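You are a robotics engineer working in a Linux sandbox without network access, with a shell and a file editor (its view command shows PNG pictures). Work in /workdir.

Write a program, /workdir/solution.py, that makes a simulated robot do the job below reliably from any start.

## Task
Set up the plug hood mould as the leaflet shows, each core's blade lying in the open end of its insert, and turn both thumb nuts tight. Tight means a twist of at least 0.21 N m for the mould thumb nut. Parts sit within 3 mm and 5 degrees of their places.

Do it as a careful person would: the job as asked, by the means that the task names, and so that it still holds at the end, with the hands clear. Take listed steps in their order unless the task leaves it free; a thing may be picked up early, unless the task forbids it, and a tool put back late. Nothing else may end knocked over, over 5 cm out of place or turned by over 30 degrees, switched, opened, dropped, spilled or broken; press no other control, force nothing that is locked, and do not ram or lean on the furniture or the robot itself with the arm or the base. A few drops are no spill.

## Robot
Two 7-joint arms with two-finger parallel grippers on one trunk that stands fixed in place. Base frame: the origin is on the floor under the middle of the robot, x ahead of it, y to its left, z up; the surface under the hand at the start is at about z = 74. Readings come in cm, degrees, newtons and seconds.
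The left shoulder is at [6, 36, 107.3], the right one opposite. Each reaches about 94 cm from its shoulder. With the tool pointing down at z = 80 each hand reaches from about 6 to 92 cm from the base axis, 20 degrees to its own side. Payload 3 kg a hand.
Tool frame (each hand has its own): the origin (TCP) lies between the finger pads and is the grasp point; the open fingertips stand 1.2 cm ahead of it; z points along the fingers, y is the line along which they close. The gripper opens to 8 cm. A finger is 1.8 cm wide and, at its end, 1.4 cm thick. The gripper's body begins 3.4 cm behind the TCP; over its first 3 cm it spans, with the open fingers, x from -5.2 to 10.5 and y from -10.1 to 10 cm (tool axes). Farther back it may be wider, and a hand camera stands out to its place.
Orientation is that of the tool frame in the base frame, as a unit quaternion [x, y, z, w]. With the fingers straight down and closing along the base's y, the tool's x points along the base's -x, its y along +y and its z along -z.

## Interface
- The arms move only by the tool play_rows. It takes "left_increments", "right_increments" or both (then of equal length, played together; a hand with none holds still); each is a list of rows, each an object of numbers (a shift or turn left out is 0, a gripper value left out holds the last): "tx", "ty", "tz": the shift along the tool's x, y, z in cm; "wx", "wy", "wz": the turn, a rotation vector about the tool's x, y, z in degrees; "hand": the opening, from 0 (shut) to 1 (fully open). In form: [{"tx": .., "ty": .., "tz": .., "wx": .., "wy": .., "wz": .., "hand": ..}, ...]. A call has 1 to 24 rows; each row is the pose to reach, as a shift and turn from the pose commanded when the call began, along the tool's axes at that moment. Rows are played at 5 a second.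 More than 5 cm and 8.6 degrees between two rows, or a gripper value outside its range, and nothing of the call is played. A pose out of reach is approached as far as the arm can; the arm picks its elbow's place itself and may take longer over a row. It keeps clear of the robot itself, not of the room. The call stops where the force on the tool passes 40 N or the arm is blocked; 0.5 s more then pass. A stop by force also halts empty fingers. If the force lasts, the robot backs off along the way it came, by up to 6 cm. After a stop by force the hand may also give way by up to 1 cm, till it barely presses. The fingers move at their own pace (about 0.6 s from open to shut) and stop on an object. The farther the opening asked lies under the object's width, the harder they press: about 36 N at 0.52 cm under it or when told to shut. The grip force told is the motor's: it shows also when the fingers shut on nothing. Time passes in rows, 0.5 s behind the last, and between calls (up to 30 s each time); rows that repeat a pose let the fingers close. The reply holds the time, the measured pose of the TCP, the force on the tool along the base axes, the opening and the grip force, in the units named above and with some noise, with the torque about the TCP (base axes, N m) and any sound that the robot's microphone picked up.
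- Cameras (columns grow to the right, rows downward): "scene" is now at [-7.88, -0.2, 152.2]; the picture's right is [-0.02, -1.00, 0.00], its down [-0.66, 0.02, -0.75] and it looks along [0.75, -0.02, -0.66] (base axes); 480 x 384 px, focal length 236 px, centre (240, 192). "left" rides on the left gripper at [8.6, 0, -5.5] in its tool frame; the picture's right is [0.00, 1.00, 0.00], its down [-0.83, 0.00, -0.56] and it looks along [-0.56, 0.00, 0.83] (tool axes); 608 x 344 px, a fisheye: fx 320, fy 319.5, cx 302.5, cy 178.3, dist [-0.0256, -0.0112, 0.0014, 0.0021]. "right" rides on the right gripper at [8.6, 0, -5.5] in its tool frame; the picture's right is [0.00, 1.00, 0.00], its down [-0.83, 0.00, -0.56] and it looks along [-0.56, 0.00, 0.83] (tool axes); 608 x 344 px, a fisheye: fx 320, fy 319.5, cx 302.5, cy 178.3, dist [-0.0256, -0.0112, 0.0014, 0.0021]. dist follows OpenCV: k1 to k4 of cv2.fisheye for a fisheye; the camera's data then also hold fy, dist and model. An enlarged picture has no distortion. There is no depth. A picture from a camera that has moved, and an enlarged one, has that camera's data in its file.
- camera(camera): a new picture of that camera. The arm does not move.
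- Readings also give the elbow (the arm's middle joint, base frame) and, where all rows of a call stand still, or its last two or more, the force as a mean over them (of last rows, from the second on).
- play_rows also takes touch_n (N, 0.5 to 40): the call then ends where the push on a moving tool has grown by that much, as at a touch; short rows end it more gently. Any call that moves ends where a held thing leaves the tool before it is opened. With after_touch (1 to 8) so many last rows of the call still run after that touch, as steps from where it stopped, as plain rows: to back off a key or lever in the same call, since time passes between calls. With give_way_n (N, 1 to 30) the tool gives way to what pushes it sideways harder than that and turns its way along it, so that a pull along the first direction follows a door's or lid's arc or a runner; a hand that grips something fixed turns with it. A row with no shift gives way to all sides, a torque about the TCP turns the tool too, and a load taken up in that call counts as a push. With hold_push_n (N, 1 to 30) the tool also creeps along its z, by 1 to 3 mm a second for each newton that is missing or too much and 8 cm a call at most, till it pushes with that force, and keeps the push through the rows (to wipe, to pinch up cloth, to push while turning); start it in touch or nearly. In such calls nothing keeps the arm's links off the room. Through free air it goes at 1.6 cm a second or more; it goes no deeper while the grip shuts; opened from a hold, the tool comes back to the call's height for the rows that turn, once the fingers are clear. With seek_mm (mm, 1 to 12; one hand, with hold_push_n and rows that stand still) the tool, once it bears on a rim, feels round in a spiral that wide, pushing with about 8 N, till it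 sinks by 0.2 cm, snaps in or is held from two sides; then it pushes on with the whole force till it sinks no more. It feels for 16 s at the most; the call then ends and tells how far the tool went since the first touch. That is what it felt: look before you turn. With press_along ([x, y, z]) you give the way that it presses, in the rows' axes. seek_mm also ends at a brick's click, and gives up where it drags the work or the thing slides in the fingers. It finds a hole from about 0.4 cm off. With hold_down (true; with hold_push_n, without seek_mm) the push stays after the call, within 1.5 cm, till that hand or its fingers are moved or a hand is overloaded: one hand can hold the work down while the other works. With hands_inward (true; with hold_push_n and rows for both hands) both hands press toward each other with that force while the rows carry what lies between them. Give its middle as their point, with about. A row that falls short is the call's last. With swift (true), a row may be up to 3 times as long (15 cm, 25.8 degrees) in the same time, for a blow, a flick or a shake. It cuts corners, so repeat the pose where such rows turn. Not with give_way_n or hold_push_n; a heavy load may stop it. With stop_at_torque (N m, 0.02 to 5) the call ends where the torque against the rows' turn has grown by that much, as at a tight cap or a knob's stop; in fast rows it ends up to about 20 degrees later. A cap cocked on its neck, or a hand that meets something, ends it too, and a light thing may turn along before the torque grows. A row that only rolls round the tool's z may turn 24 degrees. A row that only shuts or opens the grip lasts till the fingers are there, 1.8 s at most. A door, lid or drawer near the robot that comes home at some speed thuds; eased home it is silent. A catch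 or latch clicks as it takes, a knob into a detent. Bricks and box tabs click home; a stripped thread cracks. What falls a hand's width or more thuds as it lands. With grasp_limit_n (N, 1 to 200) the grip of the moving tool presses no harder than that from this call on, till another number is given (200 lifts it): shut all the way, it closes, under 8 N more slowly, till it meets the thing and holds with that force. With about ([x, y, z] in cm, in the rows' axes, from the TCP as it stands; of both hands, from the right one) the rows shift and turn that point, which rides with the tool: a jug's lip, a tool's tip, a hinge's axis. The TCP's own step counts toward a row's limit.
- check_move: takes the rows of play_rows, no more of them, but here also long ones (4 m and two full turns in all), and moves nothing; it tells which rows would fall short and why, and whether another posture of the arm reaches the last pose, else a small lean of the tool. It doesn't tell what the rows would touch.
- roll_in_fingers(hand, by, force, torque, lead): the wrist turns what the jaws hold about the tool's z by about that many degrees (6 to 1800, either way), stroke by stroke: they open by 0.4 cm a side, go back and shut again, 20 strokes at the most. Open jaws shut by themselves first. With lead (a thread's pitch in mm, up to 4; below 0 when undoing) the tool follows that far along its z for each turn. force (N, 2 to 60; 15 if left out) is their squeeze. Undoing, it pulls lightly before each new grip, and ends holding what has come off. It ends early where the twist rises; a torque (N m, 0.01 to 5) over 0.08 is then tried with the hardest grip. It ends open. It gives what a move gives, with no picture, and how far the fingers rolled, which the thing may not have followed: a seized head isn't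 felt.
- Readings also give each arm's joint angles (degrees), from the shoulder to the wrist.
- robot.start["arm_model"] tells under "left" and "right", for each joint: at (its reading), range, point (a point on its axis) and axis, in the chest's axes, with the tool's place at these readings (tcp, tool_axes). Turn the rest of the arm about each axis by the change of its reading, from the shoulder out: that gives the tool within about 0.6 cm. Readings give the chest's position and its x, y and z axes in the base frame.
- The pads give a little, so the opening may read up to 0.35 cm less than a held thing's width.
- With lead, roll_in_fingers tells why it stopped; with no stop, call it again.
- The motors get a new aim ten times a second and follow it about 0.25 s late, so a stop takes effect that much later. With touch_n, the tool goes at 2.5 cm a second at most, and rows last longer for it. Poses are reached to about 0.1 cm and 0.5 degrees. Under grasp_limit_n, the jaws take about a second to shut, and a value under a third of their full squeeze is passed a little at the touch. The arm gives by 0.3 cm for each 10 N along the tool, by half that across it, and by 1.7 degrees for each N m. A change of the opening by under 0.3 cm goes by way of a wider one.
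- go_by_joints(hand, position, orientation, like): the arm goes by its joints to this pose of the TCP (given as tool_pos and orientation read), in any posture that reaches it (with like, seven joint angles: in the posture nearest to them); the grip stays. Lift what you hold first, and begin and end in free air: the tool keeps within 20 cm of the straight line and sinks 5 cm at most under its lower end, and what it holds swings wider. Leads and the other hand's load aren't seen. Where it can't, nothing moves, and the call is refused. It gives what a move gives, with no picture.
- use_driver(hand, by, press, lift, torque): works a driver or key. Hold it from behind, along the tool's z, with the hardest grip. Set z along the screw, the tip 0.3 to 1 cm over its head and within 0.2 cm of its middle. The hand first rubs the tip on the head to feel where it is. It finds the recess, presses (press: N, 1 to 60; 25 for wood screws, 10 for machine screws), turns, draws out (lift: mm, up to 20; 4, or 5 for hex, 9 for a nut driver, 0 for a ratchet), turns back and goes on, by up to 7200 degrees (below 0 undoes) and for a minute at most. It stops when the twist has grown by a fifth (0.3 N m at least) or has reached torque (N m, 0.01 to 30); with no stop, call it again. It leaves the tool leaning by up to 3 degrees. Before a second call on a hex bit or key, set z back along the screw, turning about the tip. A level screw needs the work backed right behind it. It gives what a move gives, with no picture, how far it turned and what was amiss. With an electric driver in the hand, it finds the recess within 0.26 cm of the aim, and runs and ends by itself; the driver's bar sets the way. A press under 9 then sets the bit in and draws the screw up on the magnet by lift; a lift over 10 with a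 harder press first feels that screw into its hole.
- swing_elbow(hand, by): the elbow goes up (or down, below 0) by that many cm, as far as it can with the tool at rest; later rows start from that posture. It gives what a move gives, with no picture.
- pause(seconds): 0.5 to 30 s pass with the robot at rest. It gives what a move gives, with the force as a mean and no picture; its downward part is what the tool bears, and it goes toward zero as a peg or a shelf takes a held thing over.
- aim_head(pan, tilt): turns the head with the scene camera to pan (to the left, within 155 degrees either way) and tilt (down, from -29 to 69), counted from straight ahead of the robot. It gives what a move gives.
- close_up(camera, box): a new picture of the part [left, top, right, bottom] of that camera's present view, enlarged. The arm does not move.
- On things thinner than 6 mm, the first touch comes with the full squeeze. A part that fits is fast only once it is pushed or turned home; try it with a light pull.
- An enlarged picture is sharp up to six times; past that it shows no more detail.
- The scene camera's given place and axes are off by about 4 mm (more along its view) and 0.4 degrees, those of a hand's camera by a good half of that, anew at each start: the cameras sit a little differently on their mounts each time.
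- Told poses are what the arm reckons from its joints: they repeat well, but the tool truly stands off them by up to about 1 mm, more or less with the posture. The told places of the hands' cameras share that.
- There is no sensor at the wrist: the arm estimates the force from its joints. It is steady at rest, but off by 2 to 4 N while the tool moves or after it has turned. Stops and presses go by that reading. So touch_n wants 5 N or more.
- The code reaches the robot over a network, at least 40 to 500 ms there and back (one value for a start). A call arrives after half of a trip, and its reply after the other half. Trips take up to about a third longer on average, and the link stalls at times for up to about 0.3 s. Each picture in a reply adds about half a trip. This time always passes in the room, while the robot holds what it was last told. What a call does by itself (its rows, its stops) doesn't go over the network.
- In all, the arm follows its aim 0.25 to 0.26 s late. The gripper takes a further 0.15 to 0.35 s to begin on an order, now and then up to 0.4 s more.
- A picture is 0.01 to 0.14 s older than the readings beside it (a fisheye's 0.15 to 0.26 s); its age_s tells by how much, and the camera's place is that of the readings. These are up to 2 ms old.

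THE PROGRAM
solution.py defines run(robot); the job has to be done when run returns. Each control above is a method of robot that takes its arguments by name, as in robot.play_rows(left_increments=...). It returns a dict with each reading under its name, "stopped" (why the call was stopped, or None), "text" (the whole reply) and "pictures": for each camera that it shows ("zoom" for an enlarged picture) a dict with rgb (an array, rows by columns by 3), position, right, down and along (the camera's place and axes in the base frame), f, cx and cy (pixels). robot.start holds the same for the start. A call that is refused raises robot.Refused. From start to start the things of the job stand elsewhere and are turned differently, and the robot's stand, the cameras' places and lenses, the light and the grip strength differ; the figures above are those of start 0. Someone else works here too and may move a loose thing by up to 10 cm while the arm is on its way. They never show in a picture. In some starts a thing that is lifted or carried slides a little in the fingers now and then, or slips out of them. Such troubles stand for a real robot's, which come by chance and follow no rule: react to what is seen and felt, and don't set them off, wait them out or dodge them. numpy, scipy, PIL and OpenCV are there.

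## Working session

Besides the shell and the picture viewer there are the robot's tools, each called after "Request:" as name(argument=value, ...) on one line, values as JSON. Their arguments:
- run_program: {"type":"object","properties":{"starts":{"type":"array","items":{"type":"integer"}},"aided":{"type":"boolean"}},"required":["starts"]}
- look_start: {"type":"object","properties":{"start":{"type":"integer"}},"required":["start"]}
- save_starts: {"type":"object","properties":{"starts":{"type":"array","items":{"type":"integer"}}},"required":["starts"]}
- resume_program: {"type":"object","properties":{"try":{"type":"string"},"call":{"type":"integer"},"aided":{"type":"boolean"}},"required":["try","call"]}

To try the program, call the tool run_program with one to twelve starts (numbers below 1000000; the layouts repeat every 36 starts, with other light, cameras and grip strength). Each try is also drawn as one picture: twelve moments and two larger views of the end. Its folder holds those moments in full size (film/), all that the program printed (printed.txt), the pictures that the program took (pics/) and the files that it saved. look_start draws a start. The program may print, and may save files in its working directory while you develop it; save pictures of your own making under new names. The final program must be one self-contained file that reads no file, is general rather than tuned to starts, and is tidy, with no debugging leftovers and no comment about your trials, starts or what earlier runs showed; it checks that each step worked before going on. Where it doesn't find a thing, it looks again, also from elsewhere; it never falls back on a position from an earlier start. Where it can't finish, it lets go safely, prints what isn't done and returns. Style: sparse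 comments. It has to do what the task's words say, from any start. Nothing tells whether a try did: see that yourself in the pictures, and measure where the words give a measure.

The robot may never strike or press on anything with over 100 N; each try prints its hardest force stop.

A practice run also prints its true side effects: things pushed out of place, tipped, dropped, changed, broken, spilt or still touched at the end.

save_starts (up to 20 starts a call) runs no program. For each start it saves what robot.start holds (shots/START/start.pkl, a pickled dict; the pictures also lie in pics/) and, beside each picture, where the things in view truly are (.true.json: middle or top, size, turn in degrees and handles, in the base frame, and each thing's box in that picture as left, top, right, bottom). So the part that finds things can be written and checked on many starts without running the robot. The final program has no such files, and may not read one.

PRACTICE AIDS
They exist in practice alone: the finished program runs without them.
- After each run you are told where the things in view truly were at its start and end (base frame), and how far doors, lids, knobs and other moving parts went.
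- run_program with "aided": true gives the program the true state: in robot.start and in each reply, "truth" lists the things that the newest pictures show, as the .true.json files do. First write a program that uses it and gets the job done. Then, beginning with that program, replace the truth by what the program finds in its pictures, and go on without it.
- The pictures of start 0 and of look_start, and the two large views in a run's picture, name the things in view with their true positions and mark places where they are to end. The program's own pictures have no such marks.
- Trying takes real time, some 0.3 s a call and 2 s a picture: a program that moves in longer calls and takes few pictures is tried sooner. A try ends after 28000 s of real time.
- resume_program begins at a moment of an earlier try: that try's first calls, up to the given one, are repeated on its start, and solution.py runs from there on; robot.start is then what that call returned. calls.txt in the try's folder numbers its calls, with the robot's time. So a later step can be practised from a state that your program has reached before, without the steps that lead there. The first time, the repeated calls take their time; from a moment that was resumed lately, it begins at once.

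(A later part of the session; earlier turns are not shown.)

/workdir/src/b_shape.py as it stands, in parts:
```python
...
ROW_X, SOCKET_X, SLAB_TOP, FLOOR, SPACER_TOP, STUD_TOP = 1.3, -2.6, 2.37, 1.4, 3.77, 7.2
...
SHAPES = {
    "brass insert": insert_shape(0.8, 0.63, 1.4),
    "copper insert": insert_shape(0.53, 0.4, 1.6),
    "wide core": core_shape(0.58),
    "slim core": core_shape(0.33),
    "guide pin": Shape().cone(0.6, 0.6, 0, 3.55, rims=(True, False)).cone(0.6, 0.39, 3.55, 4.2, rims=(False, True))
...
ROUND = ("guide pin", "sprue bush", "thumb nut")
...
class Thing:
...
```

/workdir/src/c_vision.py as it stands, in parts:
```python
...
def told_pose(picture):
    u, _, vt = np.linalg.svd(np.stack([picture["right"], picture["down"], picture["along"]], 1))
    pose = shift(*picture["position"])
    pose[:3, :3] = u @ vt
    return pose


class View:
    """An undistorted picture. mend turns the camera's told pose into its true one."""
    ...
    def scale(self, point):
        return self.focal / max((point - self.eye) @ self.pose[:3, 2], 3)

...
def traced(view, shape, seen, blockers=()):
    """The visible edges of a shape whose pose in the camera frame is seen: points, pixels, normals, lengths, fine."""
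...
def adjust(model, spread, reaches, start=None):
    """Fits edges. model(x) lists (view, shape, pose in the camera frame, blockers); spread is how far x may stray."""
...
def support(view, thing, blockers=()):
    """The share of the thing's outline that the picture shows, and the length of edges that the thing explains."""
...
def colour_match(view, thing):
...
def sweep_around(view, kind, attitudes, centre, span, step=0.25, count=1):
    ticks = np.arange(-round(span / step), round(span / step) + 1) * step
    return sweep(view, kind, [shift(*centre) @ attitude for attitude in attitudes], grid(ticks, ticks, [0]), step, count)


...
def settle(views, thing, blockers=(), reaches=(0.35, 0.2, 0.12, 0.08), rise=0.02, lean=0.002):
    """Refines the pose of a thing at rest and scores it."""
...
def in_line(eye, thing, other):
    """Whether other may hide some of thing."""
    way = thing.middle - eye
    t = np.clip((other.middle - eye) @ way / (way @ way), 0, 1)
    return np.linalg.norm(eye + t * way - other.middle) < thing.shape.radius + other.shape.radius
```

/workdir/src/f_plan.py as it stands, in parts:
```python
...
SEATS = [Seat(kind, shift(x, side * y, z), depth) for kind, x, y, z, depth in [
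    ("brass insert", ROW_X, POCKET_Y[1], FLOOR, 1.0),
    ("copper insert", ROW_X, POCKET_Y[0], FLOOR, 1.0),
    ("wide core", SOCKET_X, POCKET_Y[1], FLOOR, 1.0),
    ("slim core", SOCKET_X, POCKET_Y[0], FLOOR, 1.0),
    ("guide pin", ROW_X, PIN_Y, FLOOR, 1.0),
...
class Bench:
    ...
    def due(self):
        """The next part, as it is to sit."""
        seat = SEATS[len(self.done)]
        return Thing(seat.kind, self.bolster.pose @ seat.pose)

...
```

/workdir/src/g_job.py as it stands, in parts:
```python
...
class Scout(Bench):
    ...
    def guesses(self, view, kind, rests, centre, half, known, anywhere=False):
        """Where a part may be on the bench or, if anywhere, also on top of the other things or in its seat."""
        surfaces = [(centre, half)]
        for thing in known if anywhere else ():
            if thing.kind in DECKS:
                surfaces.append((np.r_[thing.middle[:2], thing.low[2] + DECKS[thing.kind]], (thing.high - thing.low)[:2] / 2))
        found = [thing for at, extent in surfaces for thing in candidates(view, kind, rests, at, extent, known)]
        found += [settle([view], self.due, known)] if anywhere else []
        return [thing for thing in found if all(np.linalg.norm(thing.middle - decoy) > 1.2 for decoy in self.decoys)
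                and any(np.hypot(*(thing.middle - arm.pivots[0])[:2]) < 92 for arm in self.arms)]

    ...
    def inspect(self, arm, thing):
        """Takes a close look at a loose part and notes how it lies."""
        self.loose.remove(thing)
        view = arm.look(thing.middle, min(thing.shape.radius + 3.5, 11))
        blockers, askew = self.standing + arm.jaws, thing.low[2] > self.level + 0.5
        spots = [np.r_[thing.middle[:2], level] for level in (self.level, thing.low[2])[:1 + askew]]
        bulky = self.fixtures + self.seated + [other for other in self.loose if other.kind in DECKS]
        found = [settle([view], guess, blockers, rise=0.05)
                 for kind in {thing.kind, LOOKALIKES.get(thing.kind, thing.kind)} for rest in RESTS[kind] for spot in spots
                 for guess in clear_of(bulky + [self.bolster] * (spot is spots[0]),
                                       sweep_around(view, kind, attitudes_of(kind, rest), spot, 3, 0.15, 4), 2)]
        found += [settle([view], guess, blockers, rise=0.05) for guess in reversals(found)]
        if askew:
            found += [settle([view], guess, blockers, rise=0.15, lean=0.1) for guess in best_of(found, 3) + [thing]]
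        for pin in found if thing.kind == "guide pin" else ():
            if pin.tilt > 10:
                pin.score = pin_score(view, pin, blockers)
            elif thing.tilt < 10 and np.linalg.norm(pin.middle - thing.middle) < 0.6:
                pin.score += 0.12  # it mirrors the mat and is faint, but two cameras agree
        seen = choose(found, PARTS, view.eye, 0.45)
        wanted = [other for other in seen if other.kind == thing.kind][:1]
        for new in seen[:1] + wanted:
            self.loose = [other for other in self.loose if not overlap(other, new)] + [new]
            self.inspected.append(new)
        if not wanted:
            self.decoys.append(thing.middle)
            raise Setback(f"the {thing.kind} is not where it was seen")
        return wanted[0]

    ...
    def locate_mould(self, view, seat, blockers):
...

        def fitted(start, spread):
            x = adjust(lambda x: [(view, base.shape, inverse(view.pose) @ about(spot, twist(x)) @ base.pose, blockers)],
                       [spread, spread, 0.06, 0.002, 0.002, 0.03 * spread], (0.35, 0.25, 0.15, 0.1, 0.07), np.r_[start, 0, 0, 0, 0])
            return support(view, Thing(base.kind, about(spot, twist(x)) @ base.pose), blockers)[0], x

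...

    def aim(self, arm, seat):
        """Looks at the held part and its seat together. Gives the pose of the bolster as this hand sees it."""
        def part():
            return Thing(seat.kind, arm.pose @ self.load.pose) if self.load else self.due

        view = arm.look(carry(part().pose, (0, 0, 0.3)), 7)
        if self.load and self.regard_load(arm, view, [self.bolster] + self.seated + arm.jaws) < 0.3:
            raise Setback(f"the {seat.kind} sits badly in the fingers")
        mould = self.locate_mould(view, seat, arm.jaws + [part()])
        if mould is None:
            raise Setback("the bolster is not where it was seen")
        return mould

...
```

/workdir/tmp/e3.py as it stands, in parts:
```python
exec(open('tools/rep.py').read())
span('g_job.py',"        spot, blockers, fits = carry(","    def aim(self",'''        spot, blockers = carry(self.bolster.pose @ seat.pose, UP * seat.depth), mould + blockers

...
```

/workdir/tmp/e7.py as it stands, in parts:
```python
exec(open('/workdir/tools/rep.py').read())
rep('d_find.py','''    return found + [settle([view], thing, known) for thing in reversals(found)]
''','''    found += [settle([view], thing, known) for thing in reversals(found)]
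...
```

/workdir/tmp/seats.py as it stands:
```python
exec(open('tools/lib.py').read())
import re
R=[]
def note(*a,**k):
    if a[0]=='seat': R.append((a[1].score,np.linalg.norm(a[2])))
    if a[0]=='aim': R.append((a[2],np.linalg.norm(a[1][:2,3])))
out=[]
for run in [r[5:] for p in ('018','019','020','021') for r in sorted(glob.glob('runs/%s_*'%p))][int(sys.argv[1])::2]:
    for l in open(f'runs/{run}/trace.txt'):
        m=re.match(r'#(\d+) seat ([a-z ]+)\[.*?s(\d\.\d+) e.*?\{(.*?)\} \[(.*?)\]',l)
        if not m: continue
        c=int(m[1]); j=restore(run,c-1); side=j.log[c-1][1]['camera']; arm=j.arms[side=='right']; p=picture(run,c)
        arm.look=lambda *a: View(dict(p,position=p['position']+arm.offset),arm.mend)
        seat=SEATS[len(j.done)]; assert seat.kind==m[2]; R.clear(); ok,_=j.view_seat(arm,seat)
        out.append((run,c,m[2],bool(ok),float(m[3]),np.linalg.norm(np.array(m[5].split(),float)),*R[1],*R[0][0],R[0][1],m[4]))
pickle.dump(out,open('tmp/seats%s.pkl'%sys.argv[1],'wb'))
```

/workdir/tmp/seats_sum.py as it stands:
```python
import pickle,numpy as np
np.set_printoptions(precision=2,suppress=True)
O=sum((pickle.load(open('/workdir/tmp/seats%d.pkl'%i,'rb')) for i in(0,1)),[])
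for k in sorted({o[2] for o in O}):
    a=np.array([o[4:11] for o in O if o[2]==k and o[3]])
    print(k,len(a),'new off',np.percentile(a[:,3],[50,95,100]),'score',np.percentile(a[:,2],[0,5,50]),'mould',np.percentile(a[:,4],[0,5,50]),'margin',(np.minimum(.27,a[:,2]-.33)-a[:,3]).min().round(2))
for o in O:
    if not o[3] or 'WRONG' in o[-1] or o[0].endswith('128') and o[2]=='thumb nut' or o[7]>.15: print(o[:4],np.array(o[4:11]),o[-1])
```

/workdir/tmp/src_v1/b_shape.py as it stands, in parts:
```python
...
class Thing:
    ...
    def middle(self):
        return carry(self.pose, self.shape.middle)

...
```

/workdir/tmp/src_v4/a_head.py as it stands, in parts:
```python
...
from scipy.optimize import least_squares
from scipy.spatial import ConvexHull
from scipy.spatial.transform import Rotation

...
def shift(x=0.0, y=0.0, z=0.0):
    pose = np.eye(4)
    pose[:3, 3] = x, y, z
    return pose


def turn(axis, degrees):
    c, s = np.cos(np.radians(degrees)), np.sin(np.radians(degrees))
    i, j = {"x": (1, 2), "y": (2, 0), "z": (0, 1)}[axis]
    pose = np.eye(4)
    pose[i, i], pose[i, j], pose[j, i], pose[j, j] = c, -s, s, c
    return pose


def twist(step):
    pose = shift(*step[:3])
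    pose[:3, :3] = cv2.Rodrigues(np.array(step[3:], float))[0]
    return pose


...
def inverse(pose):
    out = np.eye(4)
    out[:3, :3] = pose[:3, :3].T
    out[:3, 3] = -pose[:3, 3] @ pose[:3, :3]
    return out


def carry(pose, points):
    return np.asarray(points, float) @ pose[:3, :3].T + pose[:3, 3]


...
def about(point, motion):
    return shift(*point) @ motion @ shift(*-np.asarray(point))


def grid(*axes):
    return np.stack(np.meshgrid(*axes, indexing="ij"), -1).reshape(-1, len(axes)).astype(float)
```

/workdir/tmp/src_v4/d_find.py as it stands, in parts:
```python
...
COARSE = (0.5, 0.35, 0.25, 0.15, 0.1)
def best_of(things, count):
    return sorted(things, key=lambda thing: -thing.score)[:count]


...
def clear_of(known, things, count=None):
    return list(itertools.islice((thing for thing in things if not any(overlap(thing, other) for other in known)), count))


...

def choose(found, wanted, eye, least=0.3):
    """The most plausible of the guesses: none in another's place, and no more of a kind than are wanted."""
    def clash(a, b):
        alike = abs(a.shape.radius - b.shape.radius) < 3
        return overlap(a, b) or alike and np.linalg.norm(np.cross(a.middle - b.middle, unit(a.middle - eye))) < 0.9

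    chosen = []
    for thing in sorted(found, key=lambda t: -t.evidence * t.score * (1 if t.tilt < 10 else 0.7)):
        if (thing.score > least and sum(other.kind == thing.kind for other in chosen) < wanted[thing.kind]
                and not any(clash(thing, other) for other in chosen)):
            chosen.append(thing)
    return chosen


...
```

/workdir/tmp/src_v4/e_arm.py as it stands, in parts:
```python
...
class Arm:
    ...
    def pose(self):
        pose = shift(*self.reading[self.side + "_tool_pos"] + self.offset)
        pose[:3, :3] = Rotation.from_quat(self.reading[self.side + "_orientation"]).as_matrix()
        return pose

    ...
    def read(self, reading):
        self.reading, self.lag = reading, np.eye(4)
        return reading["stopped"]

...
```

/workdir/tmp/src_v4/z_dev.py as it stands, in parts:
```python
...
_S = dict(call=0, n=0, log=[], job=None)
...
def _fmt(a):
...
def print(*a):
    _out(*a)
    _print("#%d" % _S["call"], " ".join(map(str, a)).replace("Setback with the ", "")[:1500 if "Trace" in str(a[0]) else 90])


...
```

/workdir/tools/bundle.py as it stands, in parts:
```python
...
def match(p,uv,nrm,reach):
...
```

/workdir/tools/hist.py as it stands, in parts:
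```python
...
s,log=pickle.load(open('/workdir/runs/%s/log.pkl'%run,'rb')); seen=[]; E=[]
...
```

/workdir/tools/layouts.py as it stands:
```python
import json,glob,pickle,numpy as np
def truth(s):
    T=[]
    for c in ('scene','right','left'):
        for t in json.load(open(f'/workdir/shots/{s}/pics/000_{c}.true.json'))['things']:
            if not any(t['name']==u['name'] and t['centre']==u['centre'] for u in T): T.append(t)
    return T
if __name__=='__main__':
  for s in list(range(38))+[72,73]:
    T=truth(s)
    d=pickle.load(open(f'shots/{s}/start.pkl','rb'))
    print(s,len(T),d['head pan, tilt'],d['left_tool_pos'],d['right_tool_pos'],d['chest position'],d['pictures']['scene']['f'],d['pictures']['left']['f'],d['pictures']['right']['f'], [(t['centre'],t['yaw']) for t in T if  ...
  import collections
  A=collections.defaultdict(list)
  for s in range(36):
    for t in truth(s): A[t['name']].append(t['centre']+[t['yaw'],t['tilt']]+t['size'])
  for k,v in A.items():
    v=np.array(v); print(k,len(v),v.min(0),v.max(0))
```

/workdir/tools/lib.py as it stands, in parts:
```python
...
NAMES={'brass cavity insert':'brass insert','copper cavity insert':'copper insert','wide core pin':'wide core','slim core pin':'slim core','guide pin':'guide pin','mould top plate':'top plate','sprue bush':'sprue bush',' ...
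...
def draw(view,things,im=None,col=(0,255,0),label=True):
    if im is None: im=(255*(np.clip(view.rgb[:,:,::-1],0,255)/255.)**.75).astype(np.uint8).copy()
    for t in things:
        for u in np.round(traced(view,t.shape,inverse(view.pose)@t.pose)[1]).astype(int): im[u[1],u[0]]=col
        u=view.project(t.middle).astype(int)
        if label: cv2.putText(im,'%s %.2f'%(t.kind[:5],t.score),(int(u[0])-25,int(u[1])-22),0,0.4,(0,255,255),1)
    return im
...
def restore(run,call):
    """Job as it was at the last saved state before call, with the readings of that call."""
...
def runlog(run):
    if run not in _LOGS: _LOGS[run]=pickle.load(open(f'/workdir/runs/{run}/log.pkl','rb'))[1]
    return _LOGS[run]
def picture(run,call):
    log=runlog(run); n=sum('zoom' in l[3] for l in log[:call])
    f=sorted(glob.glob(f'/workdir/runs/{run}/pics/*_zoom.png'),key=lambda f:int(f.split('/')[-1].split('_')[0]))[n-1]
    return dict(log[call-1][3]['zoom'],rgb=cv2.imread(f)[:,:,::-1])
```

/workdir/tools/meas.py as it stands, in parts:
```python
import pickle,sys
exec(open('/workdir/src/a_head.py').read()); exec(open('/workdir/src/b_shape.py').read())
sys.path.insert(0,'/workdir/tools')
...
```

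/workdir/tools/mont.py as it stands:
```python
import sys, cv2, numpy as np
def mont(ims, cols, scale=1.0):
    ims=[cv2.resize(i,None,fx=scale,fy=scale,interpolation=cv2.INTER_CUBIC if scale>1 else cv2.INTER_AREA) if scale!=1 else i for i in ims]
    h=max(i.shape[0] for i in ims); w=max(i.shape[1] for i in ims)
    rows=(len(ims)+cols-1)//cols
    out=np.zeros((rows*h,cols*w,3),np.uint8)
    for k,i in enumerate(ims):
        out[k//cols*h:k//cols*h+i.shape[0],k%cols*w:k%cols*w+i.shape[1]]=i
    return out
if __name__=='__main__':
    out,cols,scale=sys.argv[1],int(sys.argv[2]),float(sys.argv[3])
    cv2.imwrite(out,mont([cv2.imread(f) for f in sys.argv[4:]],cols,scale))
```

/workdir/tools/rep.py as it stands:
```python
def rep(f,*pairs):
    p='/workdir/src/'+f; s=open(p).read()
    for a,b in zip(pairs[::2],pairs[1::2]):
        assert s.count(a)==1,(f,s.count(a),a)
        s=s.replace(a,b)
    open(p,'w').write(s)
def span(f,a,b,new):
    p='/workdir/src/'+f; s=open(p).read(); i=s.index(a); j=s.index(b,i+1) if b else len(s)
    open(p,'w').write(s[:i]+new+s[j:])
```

```bash
cd /workdir
cat > tmp/e4.py <<'E'
exec(open('tools/rep.py').read())
span('g_job.py',"        def fitted(start, spread):","    def aim(self",'''        def score(x):
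            return support(view, Thing(base.kind, about(spot, twist(x)) @ base.pose), blockers)[0]

        def fitted(start):
            return adjust(lambda x: [(view, base.shape, inverse(view.pose) @ about(spot, twist(x)) @ base.pose, blockers)],
                          [0.2, 0.2, 0.06, 0.002, 0.002, 0.006], (0.35, 0.25, 0.15, 0.1, 0.07), start)

        x, slides = fitted(np.zeros(6)), np.arange(-7, 8) * 0.1
        if score(x) < 0.62:
            x = max(x, fitted(max(grid(slides, slides, [0], [0], [0], [0]), key=score)), key=score)
        note("aim", twist(x), np.array([score(x), 1]), view=view, things=[blockers[-1], Thing(base.kind, about(spot, twist(x)) @ base.pose)])
        return about(spot, twist(x * (1, 1, 1, 0, 0, 1))) @ self.bolster.pose if score(x) > 0.38 else None

''')
E
python3 tmp/e4.py; export OMP_NUM_THREADS=1; (python3 tmp/seats.py 0 & python3 tmp/seats.py 1; wait); python3 tmp/seats_sum.py | grep "thumb nut"; python3 tools/hist.py 021_start114 "wide core" 100 140 | cut -c1-170 | head -24; ls runs/021_start114/*look.jpg | sed -n 6,12p
```

```text
thumb nut 82 new off [0.02 0.03 0.04] score [0.45 0.63 0.67] mould [0.53 0.66 0.79] margin 0.1
('021_start128', 286, 'thumb nut', True) [0.66 0.06 0.69 0.03 0.77 1.   0.05] -0.13 -0.02 -0.00 h0 T0
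('021_start128', 360, 'thumb nut', True) [0.46 0.14 0.66 0.01 0.76 1.   0.31] 0.13 -0.02 -0.04 h0 T0
('021_start128', 388, 'thumb nut', True) [0.29 0.11 0.65 0.01 0.76 1.   0.38] 0.17 -0.10 -0.04 h0 T0
('021_start128', 426, 'thumb nut', True) [0.21 0.05 0.45 0.03 0.58 1.   0.64] 0.32 -0.33 -0.04 h0 T0
  T100 [52.5, -30.9, 75.6] y-75 t0
  T100 [62.8, -30.2, 75.6] y29 t0
#105 plan cop[66.9 17.7 75.0] h113 t0 s0.6 e12.6 cop@1.8 -> Move(left c1.8 w4.0 hc0.6 open6.2/5.2 pick y23 l0 end y-90 l0 SEAT sl0 at[0. 0. 2.1]) (0.2s)
#108 inspect left cop[66.9 17.7 75.0] h113 t0 s0.6 e12.6 -> cop[67.0 17.7 75.0] h114 t0 s0.7 e14.5 (0.6s)
#108 plan cop[67.0 17.7 75.0] h114 t0 s0.7 e14.5 cop@1.8 -> Move(left c1.6 w4.0 hc0.6 open6.2/5.2 pick y24 l0 end y-90 l0 SEAT sl0 at[0. 0. 2.1]) (0.1s)
#123 plan wid[ 52.5 -30.9 75.6] h15 t0 s0.6 e10.6 wid@-5.4 -> Move(right c0.4 w1.6 hc0.0 open3.8/2.8 pick y15 l0 end y0 l0 SEAT sl0 at[0. 0. 2.6]) (0.1s)
#123 plan wid[ 62.8 -30.1 75.6] h119 t0 s0.6 e10.7 wid@-5.4 -> Move(right c0.7 w1.6 hc0.0 open3.8/2.8 pick y-61 l0 end y-180 l0 SEAT sl0 at[0. 0. 2.6]) (0.1s)
#127 inspect right wid[ 52.5 -30.9 75.6] h15 t0 s0.6 e10.6 -> wid[ 52.4 -30.9 75.6] h15 t0 s0.7 e10.4 (0.6s)
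#127 plan wid[ 52.4 -30.9 75.6] h15 t0 s0.7 e10.4 wid@-5.4 -> Move(right c0.1 w1.6 hc0.0 open3.8/2.8 pick y15 l0 end y0 l0 SEAT sl0 at[0. 0. 2.6]) (0.1s)
  T133 [52.4, -30.9, 78.6] y-75 t0
  T134 [54.7, -25.5, 75.0] y-33 t26
SB wid: stopped in row 9 (right hand): the held thing left the tool; the commanded pose is now the measured one
runs/021_start114/v108_017_look.jpg
runs/021_start114/v127_021_look.jpg
runs/021_start114/v146_023_look.jpg
runs/021_start114/v164_027_look.jpg
runs/021_start114/v176_029_look.jpg
runs/021_start114/v186_031_look.jpg
runs/021_start114/v196_033_look.jpg
```

```bash
cd /workdir && cat > tmp/askew.py <<'E'
exec(open('tools/lib.py').read())
OK={'insert':(0,90,180),'core':(0,26,90,180,165),'guide':(0,90,180),'bush':(0,90,57,180),'nut':(0,90,180),'plate':(0,90,180)}
out=[]
for run in [r[5:] for p in ('018','019','020','021') for r in sorted(glob.glob('runs/%s_*'%p))]:
    for i,l in enumerate(runlog(run)):
        if l[0]!='close_up' or l[1]['camera']=='scene': continue
        p=l[3]['zoom']; P=told_pose(p)
        for t in l[2].get('truth',[]):
            if t['name'] not in NAMES: continue
            a=[v for k,v in OK.items() if k in t['name']][0]; q=carry(inverse(P),t['centre']); u=q[:2]/q[2]*p['f']+(p['cx'],p['cy'])
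            side=l[1]['camera']; r=[x[2] for x in runlog(run)[:i] if 'left_tool_pos' in x[2]][-1]
            held=r[side+'_gripper_force']>5
            if min(abs(t['tilt']-x) for x in a)>8 and (u>30).all() and (u<578).all() and not held: out.append((run,i+1,NAMES[t['name']],t['centre'],t['yaw'],t['tilt'])); print(out[-1],q[2].round())
pickle.dump(out,open('tmp/askew.pkl','wb'))
E
python3 tmp/askew.py
```

```text
('018_start3', 231, 'guide pin', [69.2, 7.6, 78.1], -59.0, 53) 11.0
('018_start35', 219, 'guide pin', [69.3, -14.9, 78.0], -73.0, 34) 13.0
('018_start35', 252, 'guide pin', [69.3, -14.9, 78.0], -73.0, 34) 16.0
('021_start140', 68, 'brass insert', [64.3, 4.3, 76.8], -90.0, 29) 18.0
('021_start140', 71, 'brass insert', [64.3, 4.3, 76.8], -90.0, 29) 17.0
('021_start140', 75, 'brass insert', [64.3, 4.3, 76.8], -90.0, 29) 11.0
('021_start140', 101, 'brass insert', [64.3, 4.3, 76.8], -90.0, 29) 18.0
('021_start140', 119, 'brass insert', [64.3, 4.3, 76.8], -90.0, 29) 18.0
('021_start140', 137, 'brass insert', [64.3, 4.3, 76.8], -90.0, 29) 13.0
('021_start140', 140, 'brass insert', [64.3, 4.3, 76.8], -90.0, 29) 12.0
('021_start140', 143, 'brass insert', [64.3, 4.3, 76.8], -90.0, 29) 17.0
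```

```bash
cd /workdir && python3 tools/hist.py 021_start140 "brass" 135 200 | grep -v "plan" | cut -c1-150 | head -16; cat > tmp/t4.py <<'E'
exec(open('tools/lib.py').read())
def any_attitudes(kind):
    found=[]
    for tilt in range(15,180,15):
        spins=[0] if kind in ROUND else np.linspace(0,360,4*round(5*np.sin(np.radians(tilt))),endpoint=False)
        found+=[turn('z',yaw)@turn('y',tilt)@turn('z',spin)@shift(*-SHAPES[kind].middle) for yaw in range(0,360,15) for spin in spins]
    return found
def tumbled(view,kind,centre,span,known):
    t0=time.time(); A=any_attitudes(kind)
    rough=[t for k in range(4) for t in sweep_around(view,kind,A[k::4],centre,span,.3,8)]
    t1=time.time()
    for t in rough: t.score*=colour_match(view,t)
    F=[settle([view],t,known,COARSE,.5,.15) for t in best_of(rough,16)]
    F+=[settle([view],Thing(kind,t.pose@about(t.shape.middle,turn(a,180))),known,rise=.3,lean=.1) for t in best_of(F,3) for a in 'xyz']
    print(len(A),'%.1f %.1f'%(t1-t0,time.time()-t1))
    return F
ims=[]
for run,c,kind,cen,yaw,tilt in pickle.load(open('tmp/askew.pkl','rb')):
    if c in(71,119,143): continue
    j=restore(run,c-1); side=j.log[c-1][1]['camera']; arm=j.arms[side=='right']; p=picture(run,c)
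    if kind=='guide pin': j.done=SEATS[:8]
    view=View(dict(p,position=p['position']+arm.offset),arm.mend); known=j.standing+arm.jaws
    F=sorted(tumbled(view,kind,np.r_[np.add(cen[:2],(-.7,.6)),j.level+3.4],4,known),key=lambda t:-t.evidence*t.score)
    print(run,c,cen,tilt,_fmt(F[:3])); ims.append(cv2.resize(cv2.dilate(draw(view,F[:1],label=False),np.ones((2,2))),(400,400),interpolation=cv2.INTER_AREA))
cv2.imwrite('tmp/m.png',np.vstack([np.hstack(ims[:4]),np.hstack(ims[4:8])]))
E
OMP_NUM_THREADS=1 python3 tmp/t4.py
```

```text
  T135 [64.3, -6.4, 76.4] y-90 t0
  T135 [64.3, 4.3, 76.8] y-90 t29
#137 inspect left bra[62.3 0.6 77.3] h-179 t0 s0.3 e3.2X -> bra[64.3 2.8 77.6 ] h-2 t90 s0.4 e7.2X (1.0s)
#140 inspect left bra[64.3 2.8 77.6 ] h-2 t90 s0.4 e7.2X -> bra[64.2 4.3 77.1] h-8 t95 s0.7 e5.9X (1.0s)
#143 inspect left bra[64.2 4.3 77.1] h-8 t95 s0.7 e5.9X -> bra[64.4 3.9 76.7] h2 t92 s0.7 e8.8X (1.1s)
  T150 [64.2, 4.3, 79.8] y-90 t29
  T151 [44.0, 3.2, 80.6] y22 t102
  T152 [42.9, 3.1, 77.2] y35 t105
  T155 [43.0, 3.1, 76.4] y34 t106
  T156 [43.0, 3.2, 75.5] y34 t106
  T157 [43.3, 3.4, 75.2] y-146 t90
#160 inspect left bra[43.0 3.0 75.3] h-60 t15 s0.0 e0.0X -> bra[43.3 3.3 75.1] h125 t90 s0.7 e9.2 (0.6s)
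#162 inspect left bra[43.3 3.3 75.1] h125 t90 s0.7 e9.2 -> bra[43.2 3.3 75.0] h-56 t90 s0.7 e9.4 (0.6s)
#164 inspect left bra[43.2 3.3 75.0] h-56 t90 s0.7 e9.4 -> bra[43.3 3.3 75.1] h124 t90 s0.9 e11.9 (0.6s)
  T171 [43.4, 3.3, 78.2] y-128 t90
  T172 [43.1, 3.1, 78.1] y-180 t8
264 0.1 0.2
018_start3 231 [69.2, 7.6, 78.1] 53 [guide pin[70.14  7.65 76.91] h-101 t135 s0.42 e0.8; guide pin[69.98  7.68 76.87] h76 t137 s0.41 e0.7; guide pin[68.3   3.88 77.57] h89 t102 s0.34 e0.7]
264 0.1 0.3
018_start35 219 [69.3, -14.9, 78.0] 34 [guide pin[69.11 -9.66 77.11] h150 t92 s0.70 e3.0; guide pin[69.11 -9.78 77.17] h-21 t94 s0.68 e2.8; guide pin[ 68.98 -10.95  77.79] h-1 t92 s0.64 e3.0]
264 0.1 0.2
018_start35 252 [69.3, -14.9, 78.0] 34 [guide pin[ 67.04 -11.4   77.35] h-105 t140 s0.45 e0.7; guide pin[ 66.95 -11.45  77.35] h79 t40 s0.29 e0.3; guide pin[ 66.86 -11.4   77.39] h76 t143 s0.29 e0.3]
3552 0.9 0.3
021_start140 68 [64.3, 4.3, 76.8] 29 [brass insert[64.23  4.25 76.96] h-0 t28 s0.81 e15.1; brass insert[64.22  4.25 76.95] h-0 t27 s0.80 e15.0; brass insert[64.27  4.25 76.97] h-1 t28 s0.80 e14.8]
3552 0.7 0.2
021_start140 75 [64.3, 4.3, 76.8] 29 [brass insert[64.39  4.12 76.67] h1 t31 s0.77 e10.8; brass insert[64.37  4.07 76.65] h-179 t31 s0.71 e9.1; brass insert[64.38  4.13 76.68] h0 t149 s0.78 e8.1]
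3552 0.7 0.3
021_start140 101 [64.3, 4.3, 76.8] 29 [brass insert[64.29  4.24 76.96] h-1 t28 s0.79 e14.8; brass insert[64.21  4.25 76.94] h-0 t153 s0.88 e11.3; brass insert[64.21  4.25 76.94] h180 t153 s0.88 e11.3]
3552 0.7 0.3
021_start140 137 [64.3, 4.3, 76.8] 29 [brass insert[64.34  3.43 78.49] h180 t147 s0.63 e8.1; brass insert[64.34  3.38 78.38] h0 t148 s0.63 e7.8; brass insert[64.25  4.37 77.07] h-0 t38 s0.57 e7.7]
3552 0.8 0.2
021_start140 140 [64.3, 4.3, 76.8] 29 [brass insert[64.43  4.38 76.96] h5 t29 s0.73 e7.6; brass insert[64.44  4.33 76.91] h5 t151 s0.76 e6.6; brass insert[64.44  4.33 76.91] h-175 t151 s0.76 e6.6]
```

View /workdir/tmp/m.png

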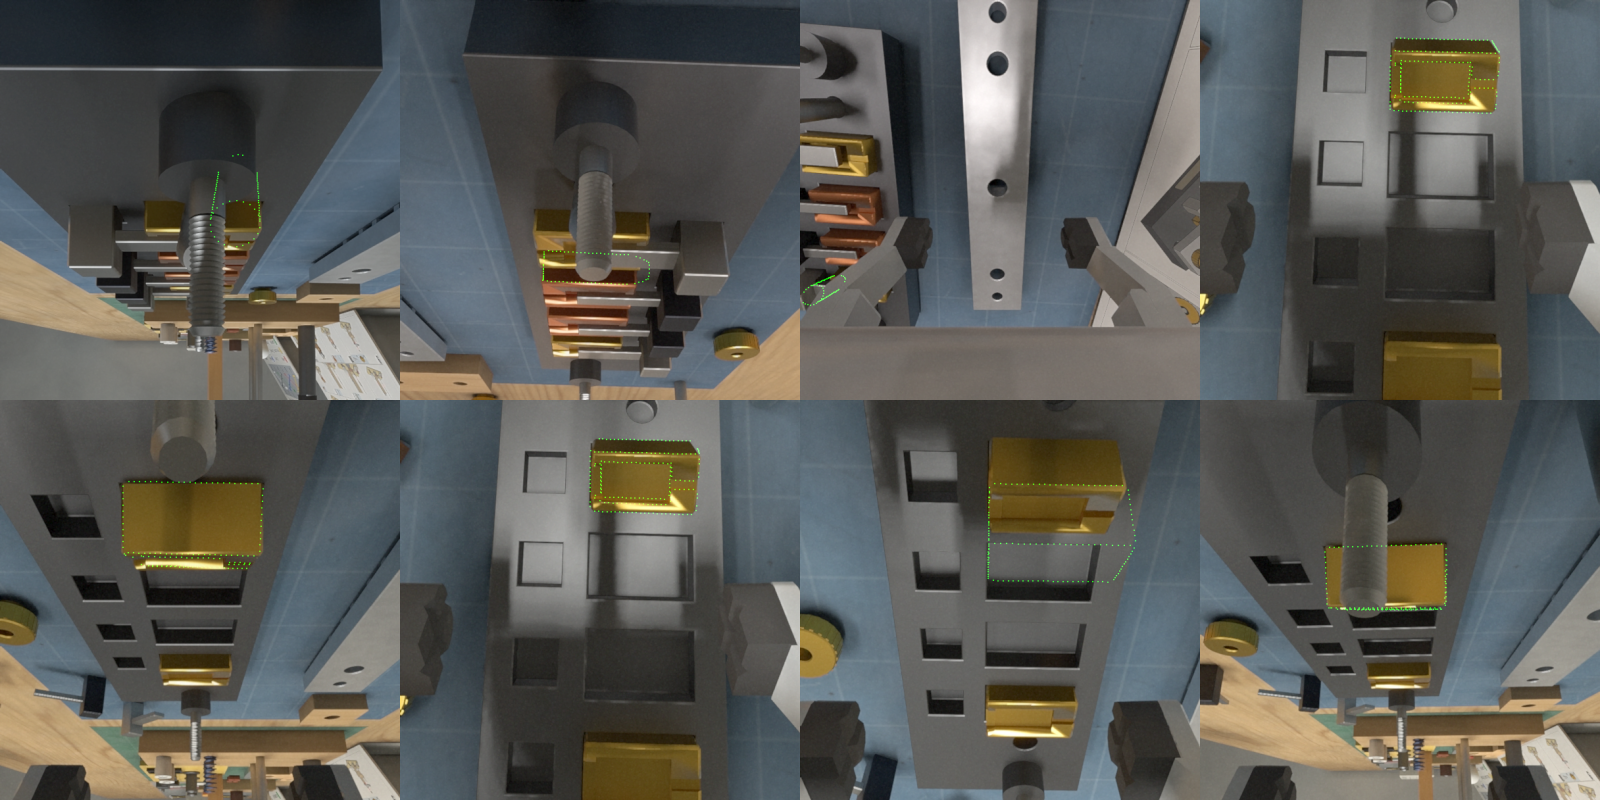

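```bash
cd /workdir && cat > tmp/e5.py <<'E'
exec(open('tools/rep.py').read())
rep('a_head.py',"from scipy.spatial import ConvexHull\n","from scipy.spatial import ConvexHull, KDTree\n")
rep('d_find.py',"def choose(found, wanted",'''def tumbled(view, kind, centre, span, known):
    """Fitted guesses for a part that leans on something, at any angle, near the centre."""
    attitudes = []
    for tilt in range(15, 180, 15) if kind != "top plate" else (10, 20):
        spins = [0] if kind in ROUND else np.linspace(0, 360, 4 * round(5 * np.sin(np.radians(tilt))), endpoint=False)
        attitudes += [turn("z", yaw) @ turn("y", tilt) @ turn("z", spin) @ shift(*-SHAPES[kind].middle)
                      for yaw in range(0, 360, 15) for spin in spins]
    rough = [thing for first in range(5) for thing in sweep_around(view, kind, attitudes[first::5], centre, span, 0.3, 8)]
    for thing in rough:
        thing.score *= colour_match(view, thing)
    found = [settle([view], thing, known, COARSE, 0.5, 0.15) for thing in best_of(discounted(view, rough, known), 16)]
    flips = [Thing(kind, thing.pose @ about(thing.shape.middle, turn(axis, 180))) for thing in best_of(found, 4) for axis in "xyz"]
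    found += [settle([view], thing, known, rise=0.3, lean=0.1) for thing in flips]
    return clear_of([other for other in known if other.kind != "bolster"], [t for t in found if abs(t.middle[2] - centre[2]) < 2])


def discounted(view, things, known):
    """Lowers the scores of guesses by what they owe to the edges of known things."""
    def marks(thing):
        others = [other for other in known if other is not thing and in_line(view.eye, thing, other)]
        _, pixels, normals, lengths, _ = traced(view, thing.shape, inverse(view.pose) @ thing.pose, others)
        return np.c_[pixels, 5 * normals[:, 0] ** 2 - 5 * normals[:, 1] ** 2, 10 * normals.prod(1)], lengths

    taken = KDTree(np.vstack([marks(other)[0] for other in known]))
    for thing in things:
        mine, lengths = marks(thing)
        owed = lengths @ (taken.query(mine)[0] < 1 + 0.16 * view.scale(thing.middle))
        thing.score, thing.evidence = thing.score - 0.5 * owed / (lengths.sum() + 0.4), thing.evidence - 0.5 * owed
    return things


def choose(found, wanted''',
"-t.evidence * t.score * (1 if","-t.evidence * max(t.score, 0) * (1 if")
rep('g_job.py',
"""        return [thing for thing in found if all(np.linalg.norm(thing.middle - decoy) > 1.2 for decoy in self.decoys)
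""",
"""        if anywhere and view.scale(centre) > 15:
            for spot in carry(self.bolster.pose, grid([0], [-8, 0, 8], [SLAB_TOP + 1.2])):
                found += tumbled(view, kind, spot, 4.5, known)
        return [thing for thing in discounted(view, found, known)
                if all(np.linalg.norm(thing.middle - decoy) > 1.2 for decoy in self.decoys)
""",
"""best_of(found, 3) + [thing]]
""","""best_of(found, 3) + [thing]]
        if askew or not any(guess.score > 0.55 for guess in found):
            found += tumbled(view, thing.kind, thing.middle, 3, blockers)
        found = discounted(view, found, blockers + [other for other in bulky if other in self.loose])
""")
E
python3 tmp/e5.py; cat > tmp/insp.py <<'E'
# replays every inspect offline
exec(open('tools/lib.py').read())
import re
out=[]
for run in [r[5:] for p in sys.argv[2].split(',') for r in sorted(glob.glob('runs/%s*'%p))][int(sys.argv[1])::2]:
    for l in open(f'runs/{run}/trace.txt'):
        m=re.match(r'#(\d+) (?:!! )?inspect (\w+) ([a-z ]+)\[(.*?)\] h(\S+) t(\S+) ',l)
        if not m: continue
        c=int(m[1]); kind=m[3]
        old='none' if '!!' in l else 'wrong' if 'WRONG' in l.split('->')[1] else 'ok'
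        if old=='ok' and 'WRONG' not in l and kind!='guide pin' and float(m[6])<10 and c%4: continue
        j=restore(run,c-1); arm=j.arms[m[2]=='right']; p=picture(run,c); _S['truth']=j.log[c-1][2].get('truth')
        arm.look=lambda *a: View(dict(p,position=p['position']+arm.offset),arm.mend)
        mid=np.array(m[4].split(),float); thing=min(j.loose,key=lambda t:np.linalg.norm(t.middle-mid)+9*(t.kind!=kind))
        if np.linalg.norm(thing.middle-mid)>.3:
            if np.linalg.norm(thing.middle-mid)<5: j.loose.remove(thing)
            thing=Thing(kind,shift(*mid)@turn('z',float(m[5]))@turn('y',float(m[6]))@shift(*-SHAPES[kind].middle)); j.loose.append(thing)
        t0=time.time()
        try: r=j.inspect(arm,thing); txt=_fmt(r); new='wrong' if 'WRONG' in txt else 'ok'
        except Setback: new,txt,r='none','',None
        near=min([np.linalg.norm(mid-t['centre']) for t in _S['truth'] or [] if NAMES.get(t['name'])==kind],default=99)
        out.append((run,c,kind,old,new,r.score if r else 0,near,time.time()-t0,txt))
pickle.dump(out,open('tmp/insp%s.pkl'%sys.argv[1],'wb'))
E
cat > tmp/insp_sum.py <<'E'
import pickle,numpy as np,collections
O=sum((pickle.load(open('/workdir/tmp/insp%d.pkl'%i,'rb')) for i in(0,1)),[])
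print(collections.Counter(o[3:5] for o in O),'max t',max(o[7] for o in O))
print({k:np.percentile([o[5] for o in O if o[2]==k and o[4]=='ok'],[0,10]).round(2).tolist() for k in {o[2] for o in O}})
for o in O:
    if o[4]=='wrong' or o[4]=='none' and o[6]<3 or o[4]=='ok' and o[3]!='ok': print(o[0][4:],o[1],o[3],'->',o[4],'near %.1f'%o[6],o[8] or o[2])
E
export OMP_NUM_THREADS=1; (python3 tmp/insp.py 0 019,020,021 & python3 tmp/insp.py 1 019,020,021; wait); python3 tmp/insp_sum.py
```

```text
Counter({('ok', 'ok'): 235, ('none', 'ok'): 23, ('none', 'none'): 14, ('wrong', 'wrong'): 7, ('wrong', 'none'): 4, ('none', 'wrong'): 2, ('wrong', 'ok'): 2, ('ok', 'wrong'): 1}) max t 1.90606689453125
{'slim core': [0.76, 0.78], 'copper insert': [0.64, 0.67], 'top plate': [0.89, 0.89], 'thumb nut': [0.57, 0.63], 'wide core': [0.67, 0.7], 'brass insert': [0.65, 0.67], 'guide pin': [0.47, 0.62], 'sprue bush': [0.63, 0.66]}
start39 188 none -> wrong near 4.5 top plate[81.7   0.18 75.38] h179 t8 s0.47 e21.4 {WRONG 4.70 -2.12 0.58 h6 T0}
start45 176 none -> none near 0.0 guide pin
start59 285 ok -> wrong near 0.1 slim core[53.   -0.18 74.8 ] h-109 t90 s0.55 e7.1 {WRONG -0.80 0.32 0.00 h0 T90}
start118 160 none -> ok near 0.1 guide pin[52.93  2.37 76.15] h0 t0 s0.55 e1.9 {0.03 -0.03 0.05 h0 T0}
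start118 191 none -> wrong near 28.6 guide pin[72.52 24.6  75.32] h-75 t33 s0.54 e1.6 {WRONG 19.62 22.20 -0.78 h0 T0}
start123 217 none -> none near 1.4 guide pin
start114 164 none -> ok near 0.1 wide core[ 54.69 -25.5   75.07] h56 t26 s0.75 e9.0 {-0.01 -0.00 0.07 h0 T26}
start114 176 none -> ok near 0.1 wide core[ 54.67 -25.49  75.07] h56 t26 s0.74 e8.9 {-0.03 0.01 0.07 h0 T26}
start114 186 none -> ok near 0.1 wide core[ 54.67 -25.52  75.07] h56 t26 s0.74 e9.0 {-0.03 -0.02 0.07 h0 T26}
start114 196 none -> ok near 0.1 wide core[ 54.66 -25.55  75.07] h56 t26 s0.72 e8.6 {-0.04 -0.05 0.07 h0 T26}
start114 206 none -> ok near 0.1 wide core[ 54.67 -25.51  75.07] h56 t26 s0.74 e8.9 {-0.03 -0.01 0.07 h0 T26}
start114 216 none -> ok near 0.1 wide core[ 54.7  -25.49  75.08] h56 t26 s0.72 e8.5 {0.00 0.01 0.08 h0 T26}
start114 226 none -> ok near 0.1 wide core[ 54.7  -25.51  75.08] h56 t26 s0.72 e8.7 {-0.00 -0.01 0.08 h0 T26}
start114 236 none -> ok near 0.1 wide core[ 54.67 -25.52  75.08] h56 t26 s0.71 e8.4 {-0.03 -0.02 0.08 h0 T26}
start114 246 none -> ok near 0.1 wide core[ 54.68 -25.5   75.07] h56 t26 s0.74 e9.0 {-0.02 0.00 0.07 h0 T26}
start114 256 none -> ok near 0.1 wide core[ 54.7  -25.5   75.07] h57 t26 s0.74 e8.8 {-0.00 -0.00 0.07 h0 T26}
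start114 266 none -> ok near 0.1 wide core[ 54.68 -25.48  75.08] h57 t26 s0.73 e8.7 {-0.02 0.02 0.08 h0 T26}
start114 276 none -> ok near 0.1 wide core[ 54.69 -25.5   75.07] h56 t26 s0.73 e8.8 {-0.01 0.00 0.07 h0 T26}
start114 286 none -> ok near 0.1 wide core[ 54.68 -25.51  75.08] h56 t26 s0.74 e8.9 {-0.02 -0.01 0.08 h0 T26}
start114 296 none -> ok near 0.1 wide core[ 54.68 -25.5   75.08] h56 t26 s0.72 e8.6 {-0.02 -0.00 0.08 h0 T26}
start114 306 none -> ok near 0.1 wide core[ 54.67 -25.51  75.07] h56 t26 s0.73 e8.8 {-0.03 -0.01 0.07 h0 T26}
start114 316 none -> ok near 0.1 wide core[ 54.68 -25.49  75.08] h56 t26 s0.73 e8.7 {-0.02 0.01 0.08 h0 T26}
start114 326 none -> ok near 0.1 wide core[ 54.66 -25.48  75.08] h56 t26 s0.72 e9.0 {-0.04 0.02 0.08 h0 T26}
start114 336 none -> ok near 0.1 wide core[ 54.7  -25.5   75.08] h56 t26 s0.73 e8.8 {0.00 0.00 0.08 h0 T26}
start114 346 none -> ok near 0.1 wide core[ 54.71 -25.5   75.08] h56 t26 s0.72 e8.6 {0.01 -0.00 0.08 h0 T26}
start114 356 none -> ok near 0.1 wide core[ 54.72 -25.5   75.08] h56 t26 s0.73 e8.8 {0.02 -0.00 0.08 h0 T26}
start134 177 none -> ok near 0.2 guide pin[53.3  14.66 76.05] h0 t0 s0.53 e1.7 {-0.00 -0.04 -0.05 h0 T0}
start134 216 none -> ok near 0.2 guide pin[53.28 14.65 76.06] h0 t0 s0.55 e1.9 {-0.02 -0.05 -0.04 h0 T0}
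start140 68 wrong -> wrong near 4.2 brass insert[64.78  3.67 78.35] h128 t90 s0.46 e1.6 {WRONG 0.48 -0.63 1.55 h0 T29}
start140 71 wrong -> wrong near 3.6 brass insert[64.38  4.02 77.2 ] h178 t77 s0.65 e9.2 {WRONG 0.08 -0.28 0.40 h0 T29}
start140 101 wrong -> wrong near 4.2 brass insert[64.29  4.07 75.86] h5 t44 s0.51 e3.7 {WRONG -0.01 -0.23 -0.94 h0 T29}
start140 119 wrong -> wrong near 4.2 brass insert[64.34  3.45 77.09] h-2 t22 s0.56 e8.7 {WRONG 0.04 -0.85 0.29 h0 T29}
start140 137 wrong -> wrong near 4.2 brass insert[64.42  2.32 76.6 ] h2 t85 s0.50 e4.2 {WRONG 0.12 -1.98 -0.20 h0 T29}
start140 140 wrong -> wrong near 1.6 brass insert[64.92  4.06 76.89] h84 t29 s0.63 e3.2 {WRONG 0.62 -0.24 0.09 h0 T29}
start140 143 wrong -> ok near 0.4 brass insert[64.3   4.35 76.77] h0 t28 s0.65 e11.3 {0.00 0.05 -0.03 h0 T29}
start140 341 none -> none near 1.4 guide pin
start140 379 wrong -> wrong near 36.1 guide pin[ 83.83 -39.03  76.07] h-0 t0 s0.49 e0.5 {WRONG 19.53 -29.83 -1.43 h0 T0}
start61 205 none -> none near 1.4 guide pin
start124 172 wrong -> ok near 0.1 guide pin[57.52 10.82 76.09] h0 t0 s0.59 e2.3 {0.02 -0.08 -0.01 h0 T0}
start136 242 none -> none near 1.5 guide pin
```

```bash
cd /workdir && grep -h "^#176 look\|^#176 !!" runs/019_start45/trace.txt | cut -c1-330; grep -h "^#28[0-9] \(look\|inspect\)" runs/019_start59/trace.txt | cut -c1-330;  python3 tools/mont.py tmp/m.png 3 0.7 runs/019_start45/v176_*look.jpg runs/019_start59/v285_*look.jpg runs/020_start118/v191_*look.jpg
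```

```text
#176 look [guide pin[77.2  20.96 74.58] h174 t90 s0.42 e2.2 {WRONG 1.50 -0.14 -1.52 h0 T0}; guide pin[77.07 20.96 74.57] h-7 t90 s0.42 e2.1 {WRONG 1.37 -0.14 -1.53 h0 T0}; guide pin[75.5  20.94 76.07] h-180 t180 s0.35 e1.2 {WRONG -0.20 -0.16 -0.03 h0 T0}] v176_038_look.jpg
#176 !! inspect left guide pin[75.7  21.12 76.07] h0 t0 s0.65 e4.5 {-0.00 0.02 -0.03 h0 T0} SETBACK: the guide pin is not where it was seen 
#285 look [slim core[53.59 -0.39 74.79] h-110 t90 s0.56 e7.4 {-0.21 0.11 -0.01 h0 T90}; slim core[53.   -0.18 74.8 ] h-109 t90 s0.55 e7.2 {WRONG -0.80 0.32 0.00 h0 T90}; wide core[53.48 -0.37 74.8 ] h-111 t90 s0.52 e7.6 {WRONG -8.72 -4.87 -2.20 h0 T0}] v285_046_look.jpg
#285 inspect left slim core[53.85 -0.49 74.82] h-108 t90 s0.77 e14.3 {0.05 0.01 0.02 h0 T90} -> slim core[53.59 -0.39 74.79] h-110 t90 s0.56 e7.4 {-0.21 0.11 -0.01 h0 T90} (0.6s) 
```

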